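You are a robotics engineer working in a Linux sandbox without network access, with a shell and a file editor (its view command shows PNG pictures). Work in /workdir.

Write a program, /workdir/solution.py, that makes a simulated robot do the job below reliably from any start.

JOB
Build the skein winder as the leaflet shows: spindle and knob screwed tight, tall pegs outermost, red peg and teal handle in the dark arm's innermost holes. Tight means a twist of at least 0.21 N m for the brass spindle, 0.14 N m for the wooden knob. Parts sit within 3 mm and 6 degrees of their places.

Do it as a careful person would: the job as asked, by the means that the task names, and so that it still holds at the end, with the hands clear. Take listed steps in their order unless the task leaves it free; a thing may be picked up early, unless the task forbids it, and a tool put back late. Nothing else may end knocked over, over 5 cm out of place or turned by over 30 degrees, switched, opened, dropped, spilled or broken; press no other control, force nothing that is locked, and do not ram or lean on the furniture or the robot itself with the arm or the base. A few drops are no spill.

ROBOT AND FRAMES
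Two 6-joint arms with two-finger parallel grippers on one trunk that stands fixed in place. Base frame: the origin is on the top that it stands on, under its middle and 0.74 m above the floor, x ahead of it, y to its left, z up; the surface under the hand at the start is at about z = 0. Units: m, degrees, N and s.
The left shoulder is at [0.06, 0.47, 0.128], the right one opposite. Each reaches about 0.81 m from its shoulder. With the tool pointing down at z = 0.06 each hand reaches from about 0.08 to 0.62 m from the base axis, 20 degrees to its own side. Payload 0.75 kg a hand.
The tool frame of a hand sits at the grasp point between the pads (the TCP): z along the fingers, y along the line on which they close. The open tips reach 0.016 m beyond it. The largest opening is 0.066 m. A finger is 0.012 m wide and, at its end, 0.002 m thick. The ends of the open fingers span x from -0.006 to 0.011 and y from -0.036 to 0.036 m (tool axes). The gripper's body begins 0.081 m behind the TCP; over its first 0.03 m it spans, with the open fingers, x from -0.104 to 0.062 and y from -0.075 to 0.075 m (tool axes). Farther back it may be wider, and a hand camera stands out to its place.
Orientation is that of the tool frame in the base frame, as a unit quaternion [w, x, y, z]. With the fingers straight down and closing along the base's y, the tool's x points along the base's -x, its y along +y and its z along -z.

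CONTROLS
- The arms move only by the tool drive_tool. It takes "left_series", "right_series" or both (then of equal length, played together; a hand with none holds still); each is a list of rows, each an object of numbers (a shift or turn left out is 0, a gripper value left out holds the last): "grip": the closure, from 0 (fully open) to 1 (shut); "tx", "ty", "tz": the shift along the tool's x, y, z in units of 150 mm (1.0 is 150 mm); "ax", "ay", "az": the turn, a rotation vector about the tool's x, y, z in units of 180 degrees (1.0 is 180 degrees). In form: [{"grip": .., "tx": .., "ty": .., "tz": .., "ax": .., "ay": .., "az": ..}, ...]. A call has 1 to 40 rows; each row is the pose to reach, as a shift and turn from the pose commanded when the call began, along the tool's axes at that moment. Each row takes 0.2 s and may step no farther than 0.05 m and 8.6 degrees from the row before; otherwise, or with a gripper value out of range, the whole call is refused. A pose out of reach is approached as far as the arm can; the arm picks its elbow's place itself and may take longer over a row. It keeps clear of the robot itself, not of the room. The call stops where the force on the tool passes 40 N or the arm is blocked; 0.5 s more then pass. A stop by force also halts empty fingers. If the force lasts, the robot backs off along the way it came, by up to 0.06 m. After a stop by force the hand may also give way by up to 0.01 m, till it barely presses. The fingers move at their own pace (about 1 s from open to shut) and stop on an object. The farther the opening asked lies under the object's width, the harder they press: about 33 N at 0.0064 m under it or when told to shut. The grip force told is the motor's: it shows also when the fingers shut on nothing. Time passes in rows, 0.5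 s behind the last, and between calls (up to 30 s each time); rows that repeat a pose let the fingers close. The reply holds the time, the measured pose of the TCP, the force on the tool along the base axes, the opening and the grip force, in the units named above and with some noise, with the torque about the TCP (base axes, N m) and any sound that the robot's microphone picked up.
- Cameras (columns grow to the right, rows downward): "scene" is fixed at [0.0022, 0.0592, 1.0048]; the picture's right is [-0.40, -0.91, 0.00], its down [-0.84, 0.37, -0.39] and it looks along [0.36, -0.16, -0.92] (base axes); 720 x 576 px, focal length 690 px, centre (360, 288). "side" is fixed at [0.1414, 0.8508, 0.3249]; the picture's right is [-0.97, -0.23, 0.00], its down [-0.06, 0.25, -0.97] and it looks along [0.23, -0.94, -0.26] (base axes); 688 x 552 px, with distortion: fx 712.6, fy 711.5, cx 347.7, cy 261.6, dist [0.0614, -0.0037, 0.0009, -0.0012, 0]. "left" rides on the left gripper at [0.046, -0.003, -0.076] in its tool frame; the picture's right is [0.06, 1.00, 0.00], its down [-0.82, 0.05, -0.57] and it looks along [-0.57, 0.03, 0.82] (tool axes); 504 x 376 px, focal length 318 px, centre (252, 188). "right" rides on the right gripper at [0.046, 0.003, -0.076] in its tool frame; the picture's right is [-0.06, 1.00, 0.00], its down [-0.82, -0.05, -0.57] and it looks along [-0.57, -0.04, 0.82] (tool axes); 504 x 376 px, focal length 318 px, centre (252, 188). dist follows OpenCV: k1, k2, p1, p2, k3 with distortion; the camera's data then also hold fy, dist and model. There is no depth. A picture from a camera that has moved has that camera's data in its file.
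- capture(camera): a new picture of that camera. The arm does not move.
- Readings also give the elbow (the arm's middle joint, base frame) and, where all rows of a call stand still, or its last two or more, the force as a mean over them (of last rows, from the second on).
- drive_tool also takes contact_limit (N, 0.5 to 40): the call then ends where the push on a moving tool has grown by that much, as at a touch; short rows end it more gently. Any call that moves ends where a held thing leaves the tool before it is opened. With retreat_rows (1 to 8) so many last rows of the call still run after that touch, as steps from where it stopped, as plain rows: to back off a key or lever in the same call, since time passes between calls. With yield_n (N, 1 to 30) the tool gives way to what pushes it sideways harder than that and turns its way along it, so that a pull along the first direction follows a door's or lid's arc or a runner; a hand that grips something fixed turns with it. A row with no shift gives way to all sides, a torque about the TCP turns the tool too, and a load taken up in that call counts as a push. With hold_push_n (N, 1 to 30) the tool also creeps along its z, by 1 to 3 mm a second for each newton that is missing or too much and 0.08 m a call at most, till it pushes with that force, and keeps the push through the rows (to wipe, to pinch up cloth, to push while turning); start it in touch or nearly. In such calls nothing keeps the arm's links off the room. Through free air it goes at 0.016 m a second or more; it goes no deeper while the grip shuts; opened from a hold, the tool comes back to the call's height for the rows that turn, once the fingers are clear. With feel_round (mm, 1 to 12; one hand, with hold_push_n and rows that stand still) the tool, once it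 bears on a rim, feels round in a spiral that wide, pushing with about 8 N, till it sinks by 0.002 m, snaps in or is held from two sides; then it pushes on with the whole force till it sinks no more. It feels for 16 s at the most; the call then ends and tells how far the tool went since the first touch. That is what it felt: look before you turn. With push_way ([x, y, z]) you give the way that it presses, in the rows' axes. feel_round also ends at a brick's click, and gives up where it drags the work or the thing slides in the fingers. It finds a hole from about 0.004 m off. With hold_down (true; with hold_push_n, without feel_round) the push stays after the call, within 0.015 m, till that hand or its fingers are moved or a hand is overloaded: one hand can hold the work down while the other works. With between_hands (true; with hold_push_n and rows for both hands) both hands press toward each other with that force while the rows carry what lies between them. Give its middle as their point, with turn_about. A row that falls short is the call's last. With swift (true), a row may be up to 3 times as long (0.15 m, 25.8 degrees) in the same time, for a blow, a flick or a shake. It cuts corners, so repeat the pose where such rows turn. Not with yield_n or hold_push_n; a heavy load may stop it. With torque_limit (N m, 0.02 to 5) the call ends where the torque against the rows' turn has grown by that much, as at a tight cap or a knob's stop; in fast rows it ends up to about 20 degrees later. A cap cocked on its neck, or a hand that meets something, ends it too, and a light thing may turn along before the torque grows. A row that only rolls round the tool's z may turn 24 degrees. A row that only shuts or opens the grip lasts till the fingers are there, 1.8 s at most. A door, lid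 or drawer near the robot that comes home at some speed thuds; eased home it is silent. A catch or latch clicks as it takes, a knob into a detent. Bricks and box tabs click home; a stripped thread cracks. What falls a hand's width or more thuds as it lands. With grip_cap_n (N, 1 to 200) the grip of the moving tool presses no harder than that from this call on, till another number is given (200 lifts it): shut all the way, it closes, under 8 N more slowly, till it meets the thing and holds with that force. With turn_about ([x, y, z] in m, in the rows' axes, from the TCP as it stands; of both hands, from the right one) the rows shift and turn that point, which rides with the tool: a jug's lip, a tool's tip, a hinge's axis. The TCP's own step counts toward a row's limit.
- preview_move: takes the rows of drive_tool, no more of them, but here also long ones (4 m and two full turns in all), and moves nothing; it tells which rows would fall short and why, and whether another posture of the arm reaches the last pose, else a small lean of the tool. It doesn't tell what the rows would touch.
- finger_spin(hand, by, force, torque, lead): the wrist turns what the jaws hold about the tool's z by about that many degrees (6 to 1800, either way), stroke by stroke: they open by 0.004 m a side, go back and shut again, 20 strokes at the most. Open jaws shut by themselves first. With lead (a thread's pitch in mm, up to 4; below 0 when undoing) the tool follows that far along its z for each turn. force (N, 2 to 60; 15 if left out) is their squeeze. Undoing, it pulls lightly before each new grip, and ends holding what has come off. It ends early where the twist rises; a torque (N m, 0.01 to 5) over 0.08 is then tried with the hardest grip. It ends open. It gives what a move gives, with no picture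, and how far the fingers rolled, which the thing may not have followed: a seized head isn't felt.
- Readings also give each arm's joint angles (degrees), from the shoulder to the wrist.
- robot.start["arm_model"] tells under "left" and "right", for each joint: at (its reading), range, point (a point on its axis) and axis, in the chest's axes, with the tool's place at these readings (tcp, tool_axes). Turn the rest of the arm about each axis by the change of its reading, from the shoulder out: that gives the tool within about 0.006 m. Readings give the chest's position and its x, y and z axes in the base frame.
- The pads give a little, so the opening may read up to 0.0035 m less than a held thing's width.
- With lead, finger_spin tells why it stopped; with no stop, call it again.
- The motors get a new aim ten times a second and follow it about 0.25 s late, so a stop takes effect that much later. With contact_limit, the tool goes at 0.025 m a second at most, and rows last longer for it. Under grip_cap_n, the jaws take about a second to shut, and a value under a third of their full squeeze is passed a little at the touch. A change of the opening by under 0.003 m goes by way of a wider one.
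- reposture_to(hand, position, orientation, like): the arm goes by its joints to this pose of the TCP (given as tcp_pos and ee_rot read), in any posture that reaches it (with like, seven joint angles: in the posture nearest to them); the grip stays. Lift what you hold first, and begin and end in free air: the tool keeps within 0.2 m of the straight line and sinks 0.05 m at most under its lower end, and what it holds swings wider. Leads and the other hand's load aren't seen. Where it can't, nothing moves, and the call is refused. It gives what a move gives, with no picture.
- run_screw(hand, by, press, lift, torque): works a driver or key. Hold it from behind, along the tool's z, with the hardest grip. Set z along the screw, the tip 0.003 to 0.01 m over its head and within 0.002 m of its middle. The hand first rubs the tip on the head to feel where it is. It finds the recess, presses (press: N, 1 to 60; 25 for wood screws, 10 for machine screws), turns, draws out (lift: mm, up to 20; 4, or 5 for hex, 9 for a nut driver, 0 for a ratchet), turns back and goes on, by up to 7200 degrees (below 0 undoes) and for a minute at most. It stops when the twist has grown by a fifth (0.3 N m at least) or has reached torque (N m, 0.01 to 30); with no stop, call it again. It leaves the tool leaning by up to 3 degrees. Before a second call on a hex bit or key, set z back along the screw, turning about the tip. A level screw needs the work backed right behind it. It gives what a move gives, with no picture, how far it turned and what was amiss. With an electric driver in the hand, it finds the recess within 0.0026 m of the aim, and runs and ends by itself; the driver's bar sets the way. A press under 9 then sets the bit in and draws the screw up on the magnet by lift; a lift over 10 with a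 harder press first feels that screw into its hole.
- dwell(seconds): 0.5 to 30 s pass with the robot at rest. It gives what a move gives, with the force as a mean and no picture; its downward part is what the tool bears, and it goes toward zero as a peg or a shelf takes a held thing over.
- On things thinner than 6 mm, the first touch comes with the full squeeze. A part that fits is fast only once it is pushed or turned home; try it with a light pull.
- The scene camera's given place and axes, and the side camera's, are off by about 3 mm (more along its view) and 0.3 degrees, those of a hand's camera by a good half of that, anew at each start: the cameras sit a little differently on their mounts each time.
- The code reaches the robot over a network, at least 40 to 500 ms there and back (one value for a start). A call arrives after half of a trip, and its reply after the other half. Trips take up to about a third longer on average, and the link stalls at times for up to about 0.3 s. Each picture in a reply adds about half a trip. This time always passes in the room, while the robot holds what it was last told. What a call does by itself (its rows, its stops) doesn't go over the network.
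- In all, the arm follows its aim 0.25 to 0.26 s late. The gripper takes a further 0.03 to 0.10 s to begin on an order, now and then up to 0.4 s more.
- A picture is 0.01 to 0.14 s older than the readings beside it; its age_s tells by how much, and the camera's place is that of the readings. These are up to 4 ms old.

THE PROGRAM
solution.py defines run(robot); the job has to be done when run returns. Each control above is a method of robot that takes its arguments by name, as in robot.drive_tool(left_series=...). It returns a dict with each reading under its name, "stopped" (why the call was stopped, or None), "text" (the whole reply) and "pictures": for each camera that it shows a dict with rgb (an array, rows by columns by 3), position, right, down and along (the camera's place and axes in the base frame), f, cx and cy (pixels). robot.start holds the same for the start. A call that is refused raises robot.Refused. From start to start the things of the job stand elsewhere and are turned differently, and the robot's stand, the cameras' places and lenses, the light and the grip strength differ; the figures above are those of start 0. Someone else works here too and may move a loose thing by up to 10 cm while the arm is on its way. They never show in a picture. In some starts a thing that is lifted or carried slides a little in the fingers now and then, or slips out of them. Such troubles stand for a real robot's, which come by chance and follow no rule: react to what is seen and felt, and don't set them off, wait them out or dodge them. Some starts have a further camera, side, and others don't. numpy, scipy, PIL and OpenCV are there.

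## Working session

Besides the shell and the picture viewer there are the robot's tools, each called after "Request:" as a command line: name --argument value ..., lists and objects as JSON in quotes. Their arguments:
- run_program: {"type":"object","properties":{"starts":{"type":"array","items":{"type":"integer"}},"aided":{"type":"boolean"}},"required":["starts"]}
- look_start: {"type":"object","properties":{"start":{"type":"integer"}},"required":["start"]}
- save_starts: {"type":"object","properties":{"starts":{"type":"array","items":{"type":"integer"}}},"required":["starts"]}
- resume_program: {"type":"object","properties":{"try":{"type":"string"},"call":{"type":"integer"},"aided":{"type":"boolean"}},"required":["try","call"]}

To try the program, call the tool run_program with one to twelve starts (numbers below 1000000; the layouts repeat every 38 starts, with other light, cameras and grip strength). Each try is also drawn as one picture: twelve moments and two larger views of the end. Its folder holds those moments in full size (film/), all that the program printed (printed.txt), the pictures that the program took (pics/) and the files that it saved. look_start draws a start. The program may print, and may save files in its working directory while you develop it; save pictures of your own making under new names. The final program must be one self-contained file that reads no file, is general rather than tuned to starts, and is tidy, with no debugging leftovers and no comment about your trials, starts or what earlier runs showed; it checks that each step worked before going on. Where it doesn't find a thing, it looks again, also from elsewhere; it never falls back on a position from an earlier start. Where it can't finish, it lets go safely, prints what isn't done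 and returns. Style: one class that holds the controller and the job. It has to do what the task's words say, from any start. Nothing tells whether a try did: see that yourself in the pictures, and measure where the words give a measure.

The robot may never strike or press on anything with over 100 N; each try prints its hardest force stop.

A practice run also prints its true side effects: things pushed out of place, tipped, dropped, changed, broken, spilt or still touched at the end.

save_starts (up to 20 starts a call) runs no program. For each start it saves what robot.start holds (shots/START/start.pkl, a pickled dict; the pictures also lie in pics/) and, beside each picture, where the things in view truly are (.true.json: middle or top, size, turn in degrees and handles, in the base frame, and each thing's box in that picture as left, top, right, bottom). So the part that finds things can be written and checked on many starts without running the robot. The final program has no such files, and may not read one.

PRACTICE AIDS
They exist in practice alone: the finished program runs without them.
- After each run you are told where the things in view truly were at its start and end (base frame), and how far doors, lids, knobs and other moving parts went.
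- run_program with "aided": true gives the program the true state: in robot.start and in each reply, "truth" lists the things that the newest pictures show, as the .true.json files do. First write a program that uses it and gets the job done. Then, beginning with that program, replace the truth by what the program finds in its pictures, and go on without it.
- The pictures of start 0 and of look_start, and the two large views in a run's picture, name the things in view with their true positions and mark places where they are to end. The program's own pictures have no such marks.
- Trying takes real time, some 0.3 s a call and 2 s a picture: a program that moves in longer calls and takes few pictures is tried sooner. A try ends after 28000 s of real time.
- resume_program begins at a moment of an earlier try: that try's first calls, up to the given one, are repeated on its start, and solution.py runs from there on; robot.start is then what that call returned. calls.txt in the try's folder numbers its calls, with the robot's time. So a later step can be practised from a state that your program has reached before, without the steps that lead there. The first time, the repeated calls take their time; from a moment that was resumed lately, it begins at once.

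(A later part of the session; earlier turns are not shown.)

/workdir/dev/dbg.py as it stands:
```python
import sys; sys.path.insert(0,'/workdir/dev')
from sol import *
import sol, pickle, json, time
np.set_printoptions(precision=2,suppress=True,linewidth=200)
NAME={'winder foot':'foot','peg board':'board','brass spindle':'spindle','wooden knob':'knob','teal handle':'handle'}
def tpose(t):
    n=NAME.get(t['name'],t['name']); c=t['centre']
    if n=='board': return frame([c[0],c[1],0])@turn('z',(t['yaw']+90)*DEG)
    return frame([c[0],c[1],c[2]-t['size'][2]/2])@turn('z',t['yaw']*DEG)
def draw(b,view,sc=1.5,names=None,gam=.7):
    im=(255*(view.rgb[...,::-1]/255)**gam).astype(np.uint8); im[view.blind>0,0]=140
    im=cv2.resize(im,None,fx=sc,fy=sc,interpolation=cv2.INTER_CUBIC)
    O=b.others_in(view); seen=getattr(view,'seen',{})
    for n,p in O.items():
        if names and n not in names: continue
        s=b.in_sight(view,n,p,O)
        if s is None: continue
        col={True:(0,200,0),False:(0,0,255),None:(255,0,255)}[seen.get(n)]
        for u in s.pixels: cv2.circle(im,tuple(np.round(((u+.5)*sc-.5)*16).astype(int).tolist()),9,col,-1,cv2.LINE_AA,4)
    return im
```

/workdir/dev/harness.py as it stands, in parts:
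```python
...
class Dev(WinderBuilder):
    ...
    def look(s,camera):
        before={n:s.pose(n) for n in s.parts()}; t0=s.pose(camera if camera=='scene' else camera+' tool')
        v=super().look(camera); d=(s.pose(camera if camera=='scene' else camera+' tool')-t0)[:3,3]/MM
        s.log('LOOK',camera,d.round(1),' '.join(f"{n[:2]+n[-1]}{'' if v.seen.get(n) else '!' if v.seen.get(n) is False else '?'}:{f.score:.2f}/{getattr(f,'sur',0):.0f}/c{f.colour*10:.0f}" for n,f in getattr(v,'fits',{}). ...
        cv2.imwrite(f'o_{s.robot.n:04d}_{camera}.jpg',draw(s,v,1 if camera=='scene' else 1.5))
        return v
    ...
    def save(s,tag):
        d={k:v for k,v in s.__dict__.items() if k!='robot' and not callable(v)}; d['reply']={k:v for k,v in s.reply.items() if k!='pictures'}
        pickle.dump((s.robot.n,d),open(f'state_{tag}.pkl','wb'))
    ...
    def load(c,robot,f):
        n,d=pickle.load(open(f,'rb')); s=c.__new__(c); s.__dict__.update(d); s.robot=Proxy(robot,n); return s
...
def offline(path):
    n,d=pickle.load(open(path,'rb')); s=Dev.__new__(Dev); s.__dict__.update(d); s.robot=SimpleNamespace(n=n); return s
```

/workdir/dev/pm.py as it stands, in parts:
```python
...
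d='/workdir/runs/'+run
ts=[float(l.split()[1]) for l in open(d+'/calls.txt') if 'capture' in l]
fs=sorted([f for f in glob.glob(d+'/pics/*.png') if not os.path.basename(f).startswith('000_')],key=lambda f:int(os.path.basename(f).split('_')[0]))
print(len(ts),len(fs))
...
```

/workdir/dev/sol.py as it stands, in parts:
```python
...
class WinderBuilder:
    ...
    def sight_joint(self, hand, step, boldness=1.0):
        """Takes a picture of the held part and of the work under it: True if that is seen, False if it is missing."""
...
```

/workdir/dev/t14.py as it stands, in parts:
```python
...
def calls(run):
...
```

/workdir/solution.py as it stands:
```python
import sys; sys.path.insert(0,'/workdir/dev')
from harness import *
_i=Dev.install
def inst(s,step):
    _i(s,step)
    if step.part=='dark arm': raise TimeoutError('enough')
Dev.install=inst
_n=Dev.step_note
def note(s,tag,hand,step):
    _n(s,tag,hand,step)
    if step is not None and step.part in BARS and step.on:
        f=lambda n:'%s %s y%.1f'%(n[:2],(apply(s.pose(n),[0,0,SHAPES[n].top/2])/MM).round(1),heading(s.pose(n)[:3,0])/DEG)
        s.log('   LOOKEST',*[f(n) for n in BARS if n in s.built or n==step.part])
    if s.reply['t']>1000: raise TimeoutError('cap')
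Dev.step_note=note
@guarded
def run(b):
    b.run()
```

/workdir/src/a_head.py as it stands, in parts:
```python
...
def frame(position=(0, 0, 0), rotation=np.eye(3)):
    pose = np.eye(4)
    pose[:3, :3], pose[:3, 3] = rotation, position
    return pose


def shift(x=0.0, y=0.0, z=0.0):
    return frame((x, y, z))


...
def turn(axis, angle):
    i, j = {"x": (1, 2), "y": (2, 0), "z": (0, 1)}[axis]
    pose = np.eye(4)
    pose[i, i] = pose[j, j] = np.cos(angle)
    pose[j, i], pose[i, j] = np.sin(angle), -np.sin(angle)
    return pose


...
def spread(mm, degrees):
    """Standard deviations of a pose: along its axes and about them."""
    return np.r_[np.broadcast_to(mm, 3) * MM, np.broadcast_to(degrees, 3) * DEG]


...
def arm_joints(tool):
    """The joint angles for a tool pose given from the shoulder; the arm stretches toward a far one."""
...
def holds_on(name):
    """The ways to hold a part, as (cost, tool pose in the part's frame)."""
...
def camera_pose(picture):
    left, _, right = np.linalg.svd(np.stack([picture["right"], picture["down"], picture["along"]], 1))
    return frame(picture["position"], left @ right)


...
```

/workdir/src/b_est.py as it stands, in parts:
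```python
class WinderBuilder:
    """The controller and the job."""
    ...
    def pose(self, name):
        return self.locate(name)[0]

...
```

```bash
cd /workdir/dev; cp final_045.py ../solution.py; for s in 1044 1057 1046; do echo "== $s"; awk '/DONE first washer/{p=1} p' ../runs/046_start$s/log.txt | grep -v settle | cut -c1-190; n=$(grep 'DONE first washer' ../runs/046_start$s/log.txt | cut -d' ' -f1); awk -v n=$n '$1>n-80' ../runs/046_start$s/truth.log | grep -o '^[0-9]* .*winder foot:[^]]*]' | sed -E 's/ .*winder foot/ foot/' | tr '\n' ' '; echo; done
```

```text
== 1044
384 DONE first washer t=624
384 PART pale arm l 0 z18 g16 c-0.4 
389 LOOK left [0.1 0.1 0.1] pam:0.91/1/c7 dam:0.91/0/c10
392 LOOK left [-0.   0.1 -0.2] pam:0.87/0/c7 dam:0.92/4/c10
401 LOOK left [ 0. -0. -0.] pam:0.86/4/c7 dam:0.95/3/c10
402 LOOK scene [-0.1 -0.2 -0.1] bod:0.78/5/c10 pam:0.74/1/c9 crt:0.80/0/c7 fot:0.89/4/c10 dam:0.82/2/c10 ta1:0.61/3/c10 ta2:0.72/0/c10 ta4:0.80/1/c10 hae:0.86/1/c10 ta3:0.74/2/c10 fir:0.93/0
406 LOOK left [-0.1 -0.4  0.5] pam:0.76/0/c4 fot:0.83/4/c10 spe:0.84/2/c4 bod:0.73/8/c10 fir:0.81/1/c10 ta2:0.90/1/c10 crt?:0.42/2/c6 ta3?:0.70/6/c10
409 LOOK left [0.1 0.3 0.3] pam:0.76/0/c3 fot:0.84/5/c9 bod:0.90/3/c9 ta1:0.52/4/c10 crt?:0.26/6/c10
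409 . hover -1.0 0.5 z37.2 r0 -0 -0 P-7
409    LOOKEST fo [253.1 -25.8  10. ] y19.1 cr [252.8 -26.3  10.5] y-70.7 pa [252.6 -24.9  90.6] y-55.1
468 . sunk 1.1 0.2 z18.4 r0 0 -0 P7
468    LOOKEST fo [253.1 -25.8  10. ] y19.1 cr [252.8 -26.3  10.5] y-70.7 pa [253.6 -26.7  71.8] y-55.1
473 LOOK left [-0.1  0.2  0.3] pam:0.77/0/c3 fot:0.86/1/c8 spe:0.98/1/c4 bod:0.89/5/c10 crt?:0.48/2/c10
473 . seen -0.5 0.1 z10.4 r0 1 -0 P-2
473    LOOKEST fo [253.  -25.2  10. ] y19.1 cr [252.7 -25.7  10.5] y-70.6 pa [252.6 -25.   63.9] y-55.0
479 . sunk 1.8 -0.5 z-0.4 r0 0 -0 P12
479    LOOKEST fo [253.  -25.2  10. ] y19.1 cr [252.7 -25.7  10.5] y-70.6 pa [253.4 -27.1  53. ] y-55.0
481 LOOK left [-0.   0.3  0.1] pam:0.81/30/c3 fot:0.77/1/c7 spe:0.84/6/c4 bod:0.91/3/c10 crt?:0.59/6/c10
481 . seen 0.5 -0.1 z-0.4 r1 -0 -0 P3
481    LOOKEST fo [252.6 -26.4  10. ] y19.1 cr [252.6 -27.   10.7] y-70.6 pa [253.3 -26.8  53.4] y-55.0
487 LOOK left [-0.1  0.2  0.3] pam:0.91/0/c4 fot:0.87/3/c7 bod:0.76/7/c10 crt:0.92/1/c10 spe:0.75/2/c4 ta2:0.89/2/c10 ta1:0.77/1/c10
487 . released 0.1 -0.3 z0.4 r-0 -0 -0 P-6
487    LOOKEST fo [253.3 -26.1  10. ] y19.1 cr [253.  -26.7  10.4] y-70.6 pa [253.1 -26.6  53.9] y-55.0
487 DONE pale arm t=743
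487 PART dark arm l 0 z19 g16 c0.8 
491 LOOK left [-0.3  0.6 -0.1] dam:0.92/1/c10
494 LOOK left [-0.3  0.1 -0.4] dam:0.90/1/c10
500 LOOK left [-0.  -0.   0.2] dam:0.85/1/c10
501 LOOK scene [0.1 0.1 0. ] pam:0.76/6/c10 bod:0.77/5/c10 dam:0.77/2/c10 fot:0.90/1/c10 crt:0.63/3/c8 ta1:0.62/2/c10 ta2:0.72/0/c10 ta4:0.77/1/c10 hae:0.86/1/c10 ta3:0.67/3/c10 ser:0.94/0/c
505 LOOK left [-0.3 -0.2 -0.1] dam:0.85/1/c10 pam:0.94/3/c10 crt:0.98/1/c10 bod:0.89/3/c6 fot?:0.47/1/c4
507 LOOK left [-0.3 -0.1 -0.2] dam:0.86/0/c10 pam:0.89/0/c10 crt:0.98/1/c10 fot?:0.58/1/c4
507 . hover -0.0 -0.5 z26.3 r-0 -0 -0 P-7
507    LOOKEST fo [254. -26.  10.] y19.1 cr [253.8 -26.7  10.3] y-70.8 pa [253.7 -26.5  53.6] y-54.7 da [252.6 -26.1  79.9] y-145.1
544 . sunk 0.8 0.6 z-0.6 r-0 0 0 P10
544    LOOKEST fo [254. -26.  10.] y19.1 cr [253.8 -26.7  10.3] y-70.8 pa [253.7 -26.5  53.6] y-54.7 da [253.4 -27.5  53. ] y-144.2
546 LOOK left [ 0.2 -0.1 -0.1] dam:0.88/22/c10 pam:0.91/1/c10 spe:0.78/1/c4 fot?:0.14/1/c0
546 . seen 0.3 0.2 z-0.5 r-0 -0 0 P3
546    LOOKEST fo [253.9 -26.7  10. ] y19.2 cr [253.7 -27.5  10.4] y-70.7 pa [253.6 -27.2  53.6] y-54.4 da [253.6 -27.5  53.2] y-144.0
551 LOOK left [ 0.1 -0.4 -0.2] dam:0.83/2/c10 pam:0.86/1/c10 spe:0.59/1/c4 fot:0.96/0/c9 crt:0.98/1/c10 reg:0.81/3/c10 bod?:0.97/1/c4
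551 . released 0.3 0.1 z-0.2 r-0 -1 0 P-7
551    LOOKEST fo [254.1 -26.6  10. ] y19.3 cr [254.  -27.2  10.2] y-70.7 pa [254.1 -26.9  53.5] y-54.7 da [254.  -27.1  53.4] y-144.6
551 DONE dark arm t=824
551 EXC TimeoutError('enough') inst:6 < <lambda>:2199 < persist:2184 < build:2199
317 foot:[(254, -38, 10, 19.0, 0)] 329 foot:[(254, -37, 10, 19.0, 0)] 340 foot:[(254, -36, 10, 19.0, 0)] 341 foot:[(254, -37, 10, 19.0, 0)] 342 foot:[(255, -29, 10, 19.0, 0)] 476 foot:[(256, -29, 10, 19.0, 0)] 479 foot:[(256, -30, 10, 19.0, 0)] 
== 1057
365 DONE first washer t=606
365 PART pale arm l 0 z18 g16 c-0.3 
369 LOOK left [-0.1 -0.3 -0.1] pam:0.89/0/c7 dam:0.90/1/c10
372 LOOK left [-0.2  0.2 -0.8] pam:0.88/1/c7 dam:0.85/2/c10
378 LOOK left [-0.1 -0.3  0.4] pam:0.86/2/c7 dam:0.86/1/c10
379 LOOK scene [-0.1 -0.   0. ] bod:0.75/1/c10 dam:0.88/3/c10 fot:0.86/1/c10 pam:0.89/1/c7 crt:0.73/3/c7 ta3:0.55/4/c10 ta1:0.65/2/c10 ta2:0.64/1/c10 ta4:0.76/1/c10 fir:0.90/2/c10 ser:0.92/1
382 LOOK left [-0.1 -0.5  0. ] pam:0.85/0/c4 spe:0.74/2/c4 fir:0.78/0/c10 fot:0.89/3/c8 crt?:0.49/1/c10 bod:0.92/2/c9 ta1:0.84/2/c10
385 LOOK left [-0.4  0.6  1.4] pam:0.82/0/c4 fot:0.86/2/c7 bod:0.91/3/c9 ta2:0.81/1/c10 crt?:0.24/15/c10 ta1:0.77/8/c4
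385 . hover 0.6 1.2 z36.0 r0 -0 0 P-7
385    LOOKEST fo [250.1 -34.9  10. ] y18.3 cr [249.7 -34.6  10.8] y-71.1 pa [251.3 -34.9  89.7] y-54.9
420 . sunk -0.1 -0.0 z-0.6 r0 1 0 P10
420    LOOKEST fo [250.1 -34.9  10. ] y18.3 cr [249.7 -34.6  10.8] y-71.1 pa [250.1 -35.   53.1] y-54.9
422 LOOK left [-0.1 -0.3 -0. ] pam:0.88/28/c4 fot:0.81/0/c4 spe:0.88/5/c4 crt?:0.43/10/c10 bod:0.90/3/c10
422 . seen 0.3 -0.1 z-0.6 r1 0 0 P3
422    LOOKEST fo [249.8 -34.9  10. ] y18.4 cr [249.4 -34.6  10.8] y-71.1 pa [250.  -35.1  53.2] y-54.9
427 LOOK left [-0.3 -0.1  0.8] pam:0.93/0/c5 fot:0.85/0/c4 bod:0.78/8/c10 crt:0.94/2/c10 spe:0.78/1/c4 ta2:0.99/0/c4
427 . released -0.1 -0.3 z-0.3 r-0 0 0 P-7
427    LOOKEST fo [250.  -34.8  10. ] y18.4 cr [249.7 -34.5  10.6] y-71.1 pa [249.7 -34.9  53.4] y-54.9
427 DONE pale arm t=696
427 PART dark arm l 0 z19 g16 c1.4 
431 LOOK left [-0.   0.2 -0.2] dam:0.91/1/c10 crt:0.85/5/c10
435 LOOK left [-0.3 -0.5 -0.1] dam:0.85/2/c10
443 LOOK left [-0.4 -0.6 -0.2] dam:0.83/1/c9
444 LOOK scene [-0.   0.1 -0.1] pam:0.90/2/c10 bod:0.76/1/c10 fot:0.84/2/c10 dam:0.87/1/c10 crt:0.81/8/c7 ta3:0.56/3/c10 ta4:0.78/1/c10 ta1:0.71/2/c10 ta2:0.68/1/c10 ser:0.92/1/c10 hae:0.87/
448 LOOK left [-0.6 -0.1 -0.2] dam:0.87/0/c10 pam:0.91/5/c6 crt:0.99/1/c10
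450 LOOK left [-0.4 -0.  -0.6] dam:0.88/1/c10 pam:0.90/2/c4 crt:0.99/0/c10
450 . hover -1.3 0.5 z32.7 r1 1 -0 P0
450    LOOKEST fo [249.9 -35.5  10. ] y18.5 cr [249.6 -35.1  10.2] y-71.2 pa [249.8 -35.7  53.3] y-54.6 da [252.3 -35.6  86. ] y-144.6
478 . sunk -0.7 0.3 z10.4 r-0 1 -1 P6
478    LOOKEST fo [249.9 -35.5  10. ] y18.5 cr [249.6 -35.1  10.2] y-71.2 pa [249.8 -35.7  53.3] y-54.6 da [250.9 -35.7  63.7] y-145.4
481 LOOK left [-0.4  0.  -0.2] dam:0.88/121/c9 pam:0.79/0/c3 spe:1.03/2/c4 crt:0.99/0/c10
481 . seen -0.4 -0.4 z8.7 r-1 -0 0 P0
481    LOOKEST fo [250.2 -35.8  10. ] y18.5 cr [249.9 -35.4  10.2] y-71.2 pa [250.1 -36.2  53.3] y-55.4 da [250.5 -35.7  62. ] y-145.1
492 . sunk -0.6 0.5 z-0.4 r-0 -0 -0 P10
492    LOOKEST fo [250.2 -35.8  10. ] y18.5 cr [249.9 -35.4  10.2] y-71.2 pa [250.1 -36.2  53.3] y-55.4 da [250.8 -36.2  52.9] y-145.5
496 LOOK left [-0.5 -0.1 -0.1] dam:0.83/53/c10 pam:0.84/2/c3 spe:1.02/2/c4 crt:0.99/0/c10
496 . seen 0.5 0.2 z0.6 r-0 -0 0 P-0
496    LOOKEST fo [250.2 -36.3  10. ] y18.6 cr [249.9 -36.   10.2] y-71.1 pa [250.2 -36.5  53.4] y-55.1 da [249.9 -36.9  54.1] y-145.0
500 LOOK left [-0.4 -0.2  0.3] dam:0.84/4/c10 pam:0.77/3/c3 spe:0.88/2/c4 fot:0.89/0/c4 crt:0.99/1/c10
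500 . released -0.7 -0.3 z-0.4 r0 1 -0 P-6
500    LOOKEST fo [250.3 -36.1  10. ] y18.4 cr [250.2 -35.9  10.2] y-71.1 pa [250.2 -36.5  53.5] y-54.9 da [250.5 -35.9  53.1] y-145.0
500 DONE dark arm t=798
500 EXC TimeoutError('enough') inst:6 < <lambda>:2199 < persist:2184 < build:2199
287 foot:[(249, -39, 10, 19.0, 0)] 301 foot:[(249, -38, 10, 18.0, 0)] 306 foot:[(249, -37, 10, 18.0, 0)] 349 foot:[(249, -38, 10, 18.0, 0)] 350 foot:[(248, -38, 10, 18.0, 0)] 352 foot:[(249, -38, 10, 18.0, 0)] 354 foot:[(249, -36, 10, 18.0, 0)] 355 foot:[(249, -35, 10, 18.0, 0)] 359 foot:[(250, -35, 10, 18.0, 0)] 362 foot:[(250, -34, 10, 18.0, 0)] 363 foot:[(250, -35, 10, 18.0, 0)] 412 foot:[(250, -34, 10, 18.0, 0)] 415 foot:[(250, -35, 10, 18.0, 0)] 417 foot:[(250, -34, 10, 18.0, 0)] 420 foot:[(250, -35, 10, 18.0, 0)] 492 foot:[(250, -36, 10, 18.0, 0)] 
== 1046
450 DONE first washer t=734
450 PART pale arm l 0 z18 g16 c-0.3 
455 LOOK left [ 0.4  0.2 -0.2] pam:0.91/1/c7 dam:0.89/0/c10
458 LOOK left [-0.  -0.3 -0.1] pam:0.88/1/c7 dam:0.90/5/c10
471 LOOK left [ 0.2 -0.4  0.5] pam:0.84/1/c6 dam:0.92/1/c10
472 LOOK scene [-0.2 -0.1 -0.1] bod:0.82/1/c10 dam:0.81/2/c10 pam:0.87/0/c8 fot:0.88/3/c10 crt:0.89/0/c10 ta2:0.69/2/c10 ta1:0.54/2/c10 ta4:0.78/2/c10 hae:0.77/1/c10 ser:0.90/1/c10 ta3:0.71/
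477 LOOK left [-0.1 -0.9  0.1] pam:0.75/0/c4 fot:0.90/0/c7 spe:0.87/1/c4 fir:0.80/1/c10 bod:0.76/5/c10 crt?:0.93/2/c7 ta3:0.82/0/c10
480 LOOK left [ 0.  -0.   0.2] pam:0.78/1/c4 fot:0.74/3/c9 bod:0.80/4/c10 ta2:0.88/0/c10
480 . hover -0.5 -0.3 z36.0 r-0 -0 -0 P-8
480    LOOKEST fo [253.8 -20.1  10. ] y40.0 cr [253.6 -20.3  10.6] y-49.8 pa [253.2 -19.7  89.7] y-55.0
501 . sunk 0.8 -0.2 z17.6 r0 0 -0 P8
501    LOOKEST fo [253.8 -20.1  10. ] y40.0 cr [253.6 -20.3  10.6] y-49.8 pa [254.1 -20.8  71.2] y-55.1
504 LOOK left [ 0.1 -0.1  0.1] pam:0.78/0/c5 fot:0.72/2/c9 bod:0.80/4/c10 spe:0.91/2/c4 ta2:0.97/1/c4
504 . seen 0.7 -0.2 z17.4 r0 0 -0 P3
504    LOOKEST fo [254.2 -20.1  10. ] y40.0 cr [253.9 -20.3  10.7] y-49.9 pa [254.3 -20.8  71.2] y-55.0
514 . sunk 1.0 -0.6 z-1.0 r0 -1 -0 P7
514    LOOKEST fo [254.2 -20.1  10. ] y40.0 cr [253.9 -20.3  10.7] y-49.9 pa [254.2 -21.1  52.8] y-55.1
517 LOOK left [ 0.1 -0.5  0.5] pam:0.82/0/c5 fot:0.67/4/c8 spe:0.94/23/c4 bod:0.83/6/c10 crt:0.97/2/c4
517 . seen 0.6 -0.1 z-0.7 r0 -0 0 P2
517    LOOKEST fo [254.3 -21.1  10. ] y39.9 cr [253.9 -21.3  10.7] y-49.9 pa [254.4 -21.6  53.3] y-55.0
522 LOOK left [ 0.2 -0.6  0.1] pam:0.83/0/c6 fot:0.75/1/c8 bod:0.79/6/c10 spe:0.73/2/c4 crt:0.94/1/c4 ta2:0.89/0/c10 ta1:0.61/2/c10
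522 . released 0.2 -0.2 z-0.3 r-0 0 0 P-7
522    LOOKEST fo [254.4 -20.9  10. ] y40.0 cr [254.2 -21.1  10.4] y-50.2 pa [254.2 -21.2  53.4] y-54.9
522 DONE pale arm t=826
522 PART dark arm l 0 z19 g16 c1.1 
526 LOOK left [0.1 0.1 0.4] dam:0.90/2/c10
529 LOOK left [ 0.1 -0.3  0.2] dam:0.88/2/c10
535 LOOK left [ 0.7 -0.2  0.1] dam:0.83/1/c10
536 LOOK scene [0.1 0.2 0. ] pam:0.86/3/c10 bod:0.82/1/c10 dam:0.74/2/c10 fot:0.85/2/c10 crt:0.83/2/c5 ta1:0.55/1/c10 ta2:0.69/1/c10 ta4:0.77/1/c10 hae:0.77/1/c10 ser:0.90/1/c10 ta3:0.72/3/c
540 LOOK left [-0.2 -0.2  0.3] dam:0.80/0/c10 pam:0.94/1/c10 bod:0.87/8/c10 crt?:0.90/0/c4
542 LOOK left [ 0.2 -0.5  0.1] dam:0.79/0/c10 pam:0.88/0/c10 bod:0.86/5/c10
542 . hover 0.4 1.0 z29.3 r1 0 -0 P-5
542    LOOKEST fo [254.4 -20.9  10. ] y40.0 cr [254.3 -21.2  10.4] y-50.1 pa [254.4 -21.1  53.8] y-54.9 da [254.5 -22.2  83.1] y-144.9
576 . sunk 0.0 -0.1 z-1.6 r-0 1 0 P10
576    LOOKEST fo [254.4 -20.9  10. ] y40.0 cr [254.3 -21.2  10.4] y-50.1 pa [254.4 -21.1  53.8] y-54.9 da [254.2 -21.1  52.2] y-144.6
578 LOOK left [ 0.  -0.7  0.3] dam:0.78/114/c10 pam:0.93/3/c10 spe:0.62/2/c4 fot?:0.91/3/c4
578 . seen 0.4 0.2 z-0.4 r0 1 -0 P3
578    LOOKEST fo [254.6 -21.3  10. ] y40.1 cr [254.4 -21.6  10.4] y-49.9 pa [254.5 -21.3  53.8] y-54.2 da [254.2 -21.7  53.3] y-144.3
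582 LOOK left [ 0.1 -0.4  0.4] dam:0.75/2/c10 pam:0.90/1/c10 spe:0.57/3/c4 fot:0.99/0/c4 bod:0.87/3/c10
582 . released -0.1 0.1 z0.6 r-0 -0 -0 P-6
582    LOOKEST fo [254.4 -20.7  10. ] y40.0 cr [254.3 -21.1  10.4] y-50.0 pa [255.  -20.7  53.9] y-54.2 da [255.2 -20.8  54.4] y-144.4
582 DONE dark arm t=905
582 EXC TimeoutError('enough') inst:6 < <lambda>:2199 < persist:2184 < build:2199
372 foot:[(254, -31, 10, -140.0, 0)] 373 foot:[(255, -31, 10, -140.0, 0)] 375 foot:[(255, -30, 10, -140.0, 0)] 388 foot:[(255, -29, 10, -140.0, 0)] 389 foot:[(255, -29, 10, -141.0, 0)] 397 foot:[(258, -17, 10, -141.0, 0)] 398 foot:[(257, -21, 10, -140.0, 0)] 440 foot:[(257, -20, 10, -140.0, 0)] 441 foot:[(258, -19, 10, -140.0, 0)] 503 foot:[(258, -20, 10, -140.0, 0)] 577 foot:[(258, -21, 10, -140.0, 0)] 
```

```bash
cd /workdir/dev; cat > rp.py <<'E'
from harness import *
import glob,sys,os
def pic(f):
    j=json.load(open(f[:-4]+'.json')); j['rgb']=cv2.imread(f)[...,::-1].copy(); return j
def replay(start,t0,t1,site,yaw):
    b=offline(f'/workdir/runs/046_start{start}/state_first_washer.pkl')
    b.log=lambda *a:None
    d=f'/workdir/runs/045_start{start}'
    ts=[float(l.split()[1]) for l in open(d+'/calls.txt') if 'capture' in l]
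    fs=sorted([f for f in glob.glob(d+'/pics/*.png') if not os.path.basename(f).startswith('000_')],key=lambda f:int(os.path.basename(f).split('_')[0]))
    sel=[(t,f) for t,f in zip(ts,fs) if t0<=t<=t1]
    arm=b.arms['left']; step=b.steps[4]
    b.add('foot',None,shift(*site)@turn('z',yaw*DEG),spread((6,6,.1),(.05,.05,3)))
    ot=b.track
    def tr(view,name,bold=1.0):
        p=b.pose('spindle')[:3,3].copy(); r=ot(view,name,bold); f=getattr(view,'fits',{}).get(name)
        if name in FEET+('spindle','first washer') and f: print('     ',name,bold,r,'sc%.2f sur%.0f sh%.2f n%d'%(f.score,getattr(f,'sur',0),f.share,f.count),((b.pose('spindle')[:3,3]-p)/MM).round(1))
        return r
    b.track=tr
    k=0
    for t,f in sel:
        cam=f.split('_')[-1][:-4]; P=pic(f)
        if cam=='left':
            arm.reading=arm.bias@camera_pose(P)@inv(arm.mount); arm.joints=arm_joints(inv(frame(SHOULDER['left']))@arm.reading); arm.opening=0.028
            if k==0:
                b.add('pale arm','left tool',inv(holds_on('pale arm')[0][1]),spread(2,2)); arm.holds='pale arm'
        b.robot.capture=lambda camera:{'pictures':{camera:P}}
        print(t,os.path.basename(f))
        if cam=='scene' or k==0: WinderBuilder.look(b,cam)
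        else:
            b.look=lambda c:WinderBuilder.look(b,c)
            try: b.sight_joint('left',step,0.1 if k in (3,6,9) else 1)
            except Setback as e: print(e)
        print('   ->',(b.pose('spindle')[:3,3]/MM).round(1),'rel',((b.pose('pale arm')-b.pose('spindle'))[:3,3]/MM).round(1)); k+=1
if sys.argv[1]=='1044': replay(1044,660,830,(.247,-.045),20)
else: replay(1057,620,900,(.25,-.04),19)
E
python3 rp.py 1044 2>&1 | head -90
```

```text
664.2 465_left.png
   -> [247.1 -44.6   4.3] rel [ 51.9 261.7  33.2]
664.7 466_scene.png
      cross foot 1.0 True sc0.81 sur2 sh0.64 n84 [ 4.1 -4.1  0. ]
      foot 1.0 True sc0.87 sur3 sh0.48 n62 [0.1 0.5 0. ]
      first washer 1.0 True sc0.90 sur1 sh0.87 n33 [-0.  -0.1  0. ]
      spindle 1.0 True sc0.64 sur11 sh0.82 n28 [0.4 0.1 0. ]
   -> [251.7 -48.3   4.3] rel [ 47.2 265.4  33.1]
674.4 471_left.png
      spindle 1.0 True sc0.64 sur1 sh0.63 n85 [-1.  -0.3  0. ]
      first washer 1.0 True sc0.73 sur3 sh0.67 n74 [0.1 0.3 0.1]
      foot 1.0 True sc0.85 sur1 sh0.18 n72 [0.1 0.2 0.1]
      cross foot 1.0 None sc0.48 sur1 sh0.10 n37 [0. 0. 0.]
      cross foot 4 None sc0.48 sur1 sh0.10 n39 [0. 0. 0.]
   -> [250.9 -48.    4.7] rel [46.1  7.4 86.3]
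678.1 474_left.png
      foot 1.0 True sc0.83 sur3 sh0.30 n135 [0.1 0.  0. ]
      cross foot 1.0 True sc0.99 sur396 sh0.14 n38 [8.3 3.6 0. ]
   -> [259.3 -44.4   4.7] rel [-4.9 -2.1 76.8]
708.0 506_left.png
      foot 1.0 True sc0.69 sur22 sh0.36 n170 [-8.3 -3.8  0. ]
      cross foot 1.0 None sc0.43 sur1 sh0.06 n17 [0. 0. 0.]
      cross foot 4 None sc0.46 sur1 sh0.06 n17 [0. 0. 0.]
   -> [251.  -48.2   4.8] rel [ 7.7  4.3 68.2]
714.5 512_left.png
      spindle 1.0 False sc0.33 sur8 sh0.74 n93 [0. 0. 0.]
      foot 1.0 True sc0.83 sur1 sh0.19 n75 [-0.2  0.5  0. ]
      first washer 1.0 True sc0.75 sur1 sh0.66 n67 [-0.  -0.1  0.1]
      cross foot 1.0 True sc0.55 sur1 sh0.13 n47 [-0.1 -0.  -0.1]
      spindle 1.0 True sc0.68 sur4 sh0.70 n92 [ 0.3 -0.2  0.1]
   -> [251.  -48.    4.9] rel [46.3  8.4 95.5]
718.1 515_left.png
      foot 1.0 True sc0.86 sur2 sh0.29 n130 [ 0.  -0.1  0. ]
      cross foot 1.0 True sc0.97 sur218 sh0.13 n31 [6.8 2.7 0. ]
   -> [257.9 -45.4   4.9] rel [-4.2 -3.7 79. ]
758.5 557_left.png
      foot 1.0 True sc0.80 sur13 sh0.32 n151 [-6.3 -2.8  0.1]
      cross foot 1.0 None sc0.34 sur6 sh0.05 n14 [0. 0. 0.]
      cross foot 4 True sc0.81 sur555 sh0.18 n56 [ 15.3 -10.5   0.1]
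   -> [266.9 -58.7   5. ] rel [-8.7 10.1 68. ]
765.0 563_left.png
      foot 1.0 None sc0.48 sur47 sh0.35 n146 [0. 0. 0.]
      cross foot 1.0 None sc0.97 sur3 sh0.06 n16 [0. 0. 0.]
      cross foot 4 None sc0.99 sur3 sh0.05 n15 [0. 0. 0.]
      foot 4 True sc0.66 sur73 sh0.33 n135 [-15.7  10.5   0. ]
   -> [251.2 -48.1   5.1] rel [ 14.1 -10.9  97.3]
768.1 566_left.png
      foot 1.0 True sc0.68 sur4 sh0.36 n166 [-0.1 -0.2 -0. ]
      cross foot 1.0 None sc0.42 sur2 sh0.11 n29 [0. 0. 0.]
      spindle 1.0 None sc0.66 sur16 sh0.11 n15 [0. 0. 0.]
      first washer 1.0 None sc0.83 sur3 sh0.14 n16 [0. 0. 0.]
      cross foot 0.4 None sc0.35 sur1 sh0.11 n29 [0. 0. 0.]
   -> [251.1 -48.4   5.1] rel [15.4  7.9 74. ]
808.2 605_left.png
      foot 1.0 True sc0.85 sur0 sh0.23 n135 [ 0.1  0.4 -0. ]
      first washer 1.0 True sc0.70 sur0 sh0.38 n43 [-0.1 -0.   0.2]
      spindle 1.0 True sc0.87 sur7 sh0.23 n49 [-0.2  0.8  0.7]
   -> [250.8 -47.3   5.9] rel [26.2 -7.4 38.4]
815.8 611_left.png
      spindle 1.0 True sc0.72 sur3 sh0.51 n56 [-1.4  2.4 -0.1]
      foot 1.0 True sc0.87 sur3 sh0.12 n46 [ 0.1  0.4 -0.3]
      first washer 1.0 None sc0.90 sur2 sh0.10 n12 [0. 0. 0.]
      cross foot 1.0 None sc0.83 sur2 sh0.03 n11 [0. 0. 0.]
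      cross foot 4 None sc0.71 sur21 sh0.04 n13 [0. 0. 0.]
   -> [249.6 -44.5   5.6] rel [-12.4 -39.2 102.4]
819.5 615_left.png
      foot 1.0 True sc0.84 sur4 sh0.33 n150 [ 0.2 -0.5  0. ]
      cross foot 1.0 True sc0.80 sur106 sh0.13 n36 [6.7 3.2 0.1]
   -> [256.5 -41.9   5.7] rel [-7.4 -3.7 75.7]
```

```bash
cd /workdir/runs; for d in 04[0-6]*/ 03[6-9]*/; do [ -f $d/log.txt ] || continue; awk '/PART dark arm/{p=1} /DONE dark arm/{p=0} p' $d/log.txt | grep -E ' \. (hover|sunk|seen|SETBACK)' | sed -E 's/^[0-9]+ \. //; s/hover.*/H/; s/sunk [^z]*z([-0-9.]+) r[^P]*P([-0-9]+)/S\1P\2/; s/seen ([^z]*)z([-0-9.]+) r([^P]*) P.*/L\2(\3)/' | tr '\n' ' ' | awk -v d=$d '{n=gsub(/L/,"L"); if(n>1) print d, $0; else if(n==1) print "one"}'; done | sort | uniq -c | cut -c1-420
```

```text
      1 036_start1/ SETBACK the dark arm is not where it was  H S-0.9P8 L-0.5(0 -0 -6) S-1.8P7 L-0.6(0 -0 -6) S-1.8P7 L-0.6(-0 -0 -5) S-1.8P8 L-0.3(-1 -0 0) 
      1 036_start13/ H S11.4P6 L12.1(-1 1 -0) S0.1P6 L-0.0(0 1 -0) 
      1 036_start19/ H S10.1P6 L11.1(0 3 1) S-0.2P9 L-0.3(-0 1 -0) 
      1 036_start24/ H S11.0P5 L10.7(-0 0 0) S-1.0P7 L-0.7(0 -0 0) 
      1 036_start5/ H S24.0P6 L24.1(1 -1 0) SETBACK the winder cannot be seen  SETBACK the winder cannot be seen  H S2.2P12 H S-1.2P8 L-0.0(-0 -1 0) 
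      1 036_start7/ H S10.2P5 L10.8(-0 3 -2) S7.9P8 L7.7(0 4 -0) S4.9P10 L4.5(0 4 -0) S3.6P8 L3.0(0 4 -0) 
      1 040_start0/ H S9.9P5 L11.1(2 4 2) S-0.3P10 L0.5(0 3 0) 
      1 040_start24/ H S6.9P7 L11.1(-1 9 -3) S8.5P9 L9.0(0 9 1) S8.7P8 L9.0(1 9 1) S8.7P8 L8.8(1 9 0) S7.5P14 L6.9(1 9 0) H S1.3P12 L4.8(-2 6 -0) S4.3P12 L3.6(-1 5 -0) S1.1P11 L0.9(-0 3 -0) 
      1 040_start5/ H S11.0P6 L11.5(1 5 0) S0.1P7 L0.6(-0 4 -0) 
      1 040_start7/ H S4.0P6 L10.8(-0 10 1) S11.0P11 L10.9(-1 10 1) S11.1P7 L11.0(-1 10 1) S10.9P10 L10.8(-1 10 1) S11.0P10 L11.0(-1 10 1) H S-1.1P12 L-0.4(1 -0 0) 
      1 041_start27/ H S10.8P5 L4.8(-0 1 -0) S-1.1P9 L-0.0(-0 0 0) 
      1 042_start100/ H S9.7P6 L11.2(-0 2 1) S-0.6P7 L-0.5(-0 1 0) 
      1 042_start76/ H S5.4P6 L8.7(-2 -8 1) S8.8P6 L8.7(-1 -7 0) S8.7P8 L8.6(-2 -8 -0) H S-1.2P10 L-0.4(-1 -0 0) 
      1 042_start83/ SETBACK the dark arm is not in the hand  SETBACK the dark arm has slipped in the fingers  H S0.3P5 SETBACK the dark arm is not where it was  H S16.0P9 L14.7(0 -0 -0) S4.5P7 L4.7(-1 -1 -0) S4.3P9 L3.6(-0 -1 -0) SETBACK the dark arm does not sit as it should  H S24.8P6 L21.7(-0 -1 0) H S15.5P7 L9.6(-2 4 -0) S7.2P9 L6.9(-0 3 -0) H S5.9P9 L10.1(-1 10 -0) S8.7P12 L9.5(-0 8 -1) S9.4P11 L8.8(0 7 -1) H S
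      1 042_start90/ H S9.0P8 L10.1(0 4 0) S4.1P10 L3.3(-0 4 -0) 
      1 042_start95/ H S11.1P6 L10.9(1 4 1) S7.5P9 L7.7(1 6 0) S5.4P8 L4.4(1 5 0) H S5.0P11 L9.1(1 7 1) S8.3P11 L8.5(1 8 0) S7.7P10 L7.7(1 8 0) H S4.0P11 L10.3(-0 8 1) S10.4P10 L10.1(-0 7 0) S10.4P12 L10.1(-0 7 0) H S2.0P12 L2.6(1 0 1) 
      1 044_start153/ H S11.6P7 L11.4(-1 -0 0) S-0.2P7 L-0.4(0 -0 -7) S-0.0P9 L-0.2(0 -0 -5) H S16.1P9 L15.8(-0 -1 -10) S15.8P9 L15.7(0 -1 -9) S15.4P11 L15.6(1 -1 -7) H S-0.0P11 L0.2(0 2 -0) 
      1 044_start161/ H S-1.9P9 L0.6(-1 3 11) S0.5P9 L0.7(-1 3 9) S0.9P12 L0.9(-0 2 -0) 
      1 044_start163/ H S5.0P7 L12.4(-0 13 4) S11.9P8 L12.1(-1 14 1) S12.0P8 L12.2(-1 14 2) H S5.8P10 L11.6(2 13 3) S11.6P10 L11.3(-0 11 1) S11.0P12 L11.6(0 12 2) H S1.8P10 L2.2(1 2 0) 
      1 044_start167/ H S-1.1P8 L0.3(0 -0 6) S0.1P7 L-0.3(0 -0 5) S-0.6P9 L-0.6(0 0 5) H S4.6P10 L4.6(-4 -4 1) S4.5P9 L4.5(-2 -5 -0) 
      1 044_start168/ H S10.3P6 L11.3(1 1 -0) S11.1P7 L11.3(0 4 0) S7.2P11 L10.9(-0 10 1) H S7.2P9 L10.0(2 9 1) S9.8P11 L9.7(2 9 1) S9.7P12 L9.8(2 9 1) H S3.5P11 L5.5(1 6 0) S5.1P11 L4.5(2 6 1) 
      1 044_start169/ H S11.1P5 L11.0(1 -1 1) S-2.3P7 L0.7(0 2 -0) 
      1 044_start186/ H S8.1P5 L11.5(0 -5 2) S8.1P8 L7.4(0 -5 -0) S5.9P8 L5.5(0 -5 -0) H S7.2P10 L18.3(-2 -19 4) H S-0.0P9 L0.1(-1 -0 0) 
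      1 044_start189/ H S10.2P5 L9.2(1 0 -0) S-0.6P8 L-0.2(0 -1 0) 
      1 046_start1057/ H S10.4P6 L8.7(-1 -0 0) S-0.4P10 L0.6(-0 -0 0) 
     25 one
```

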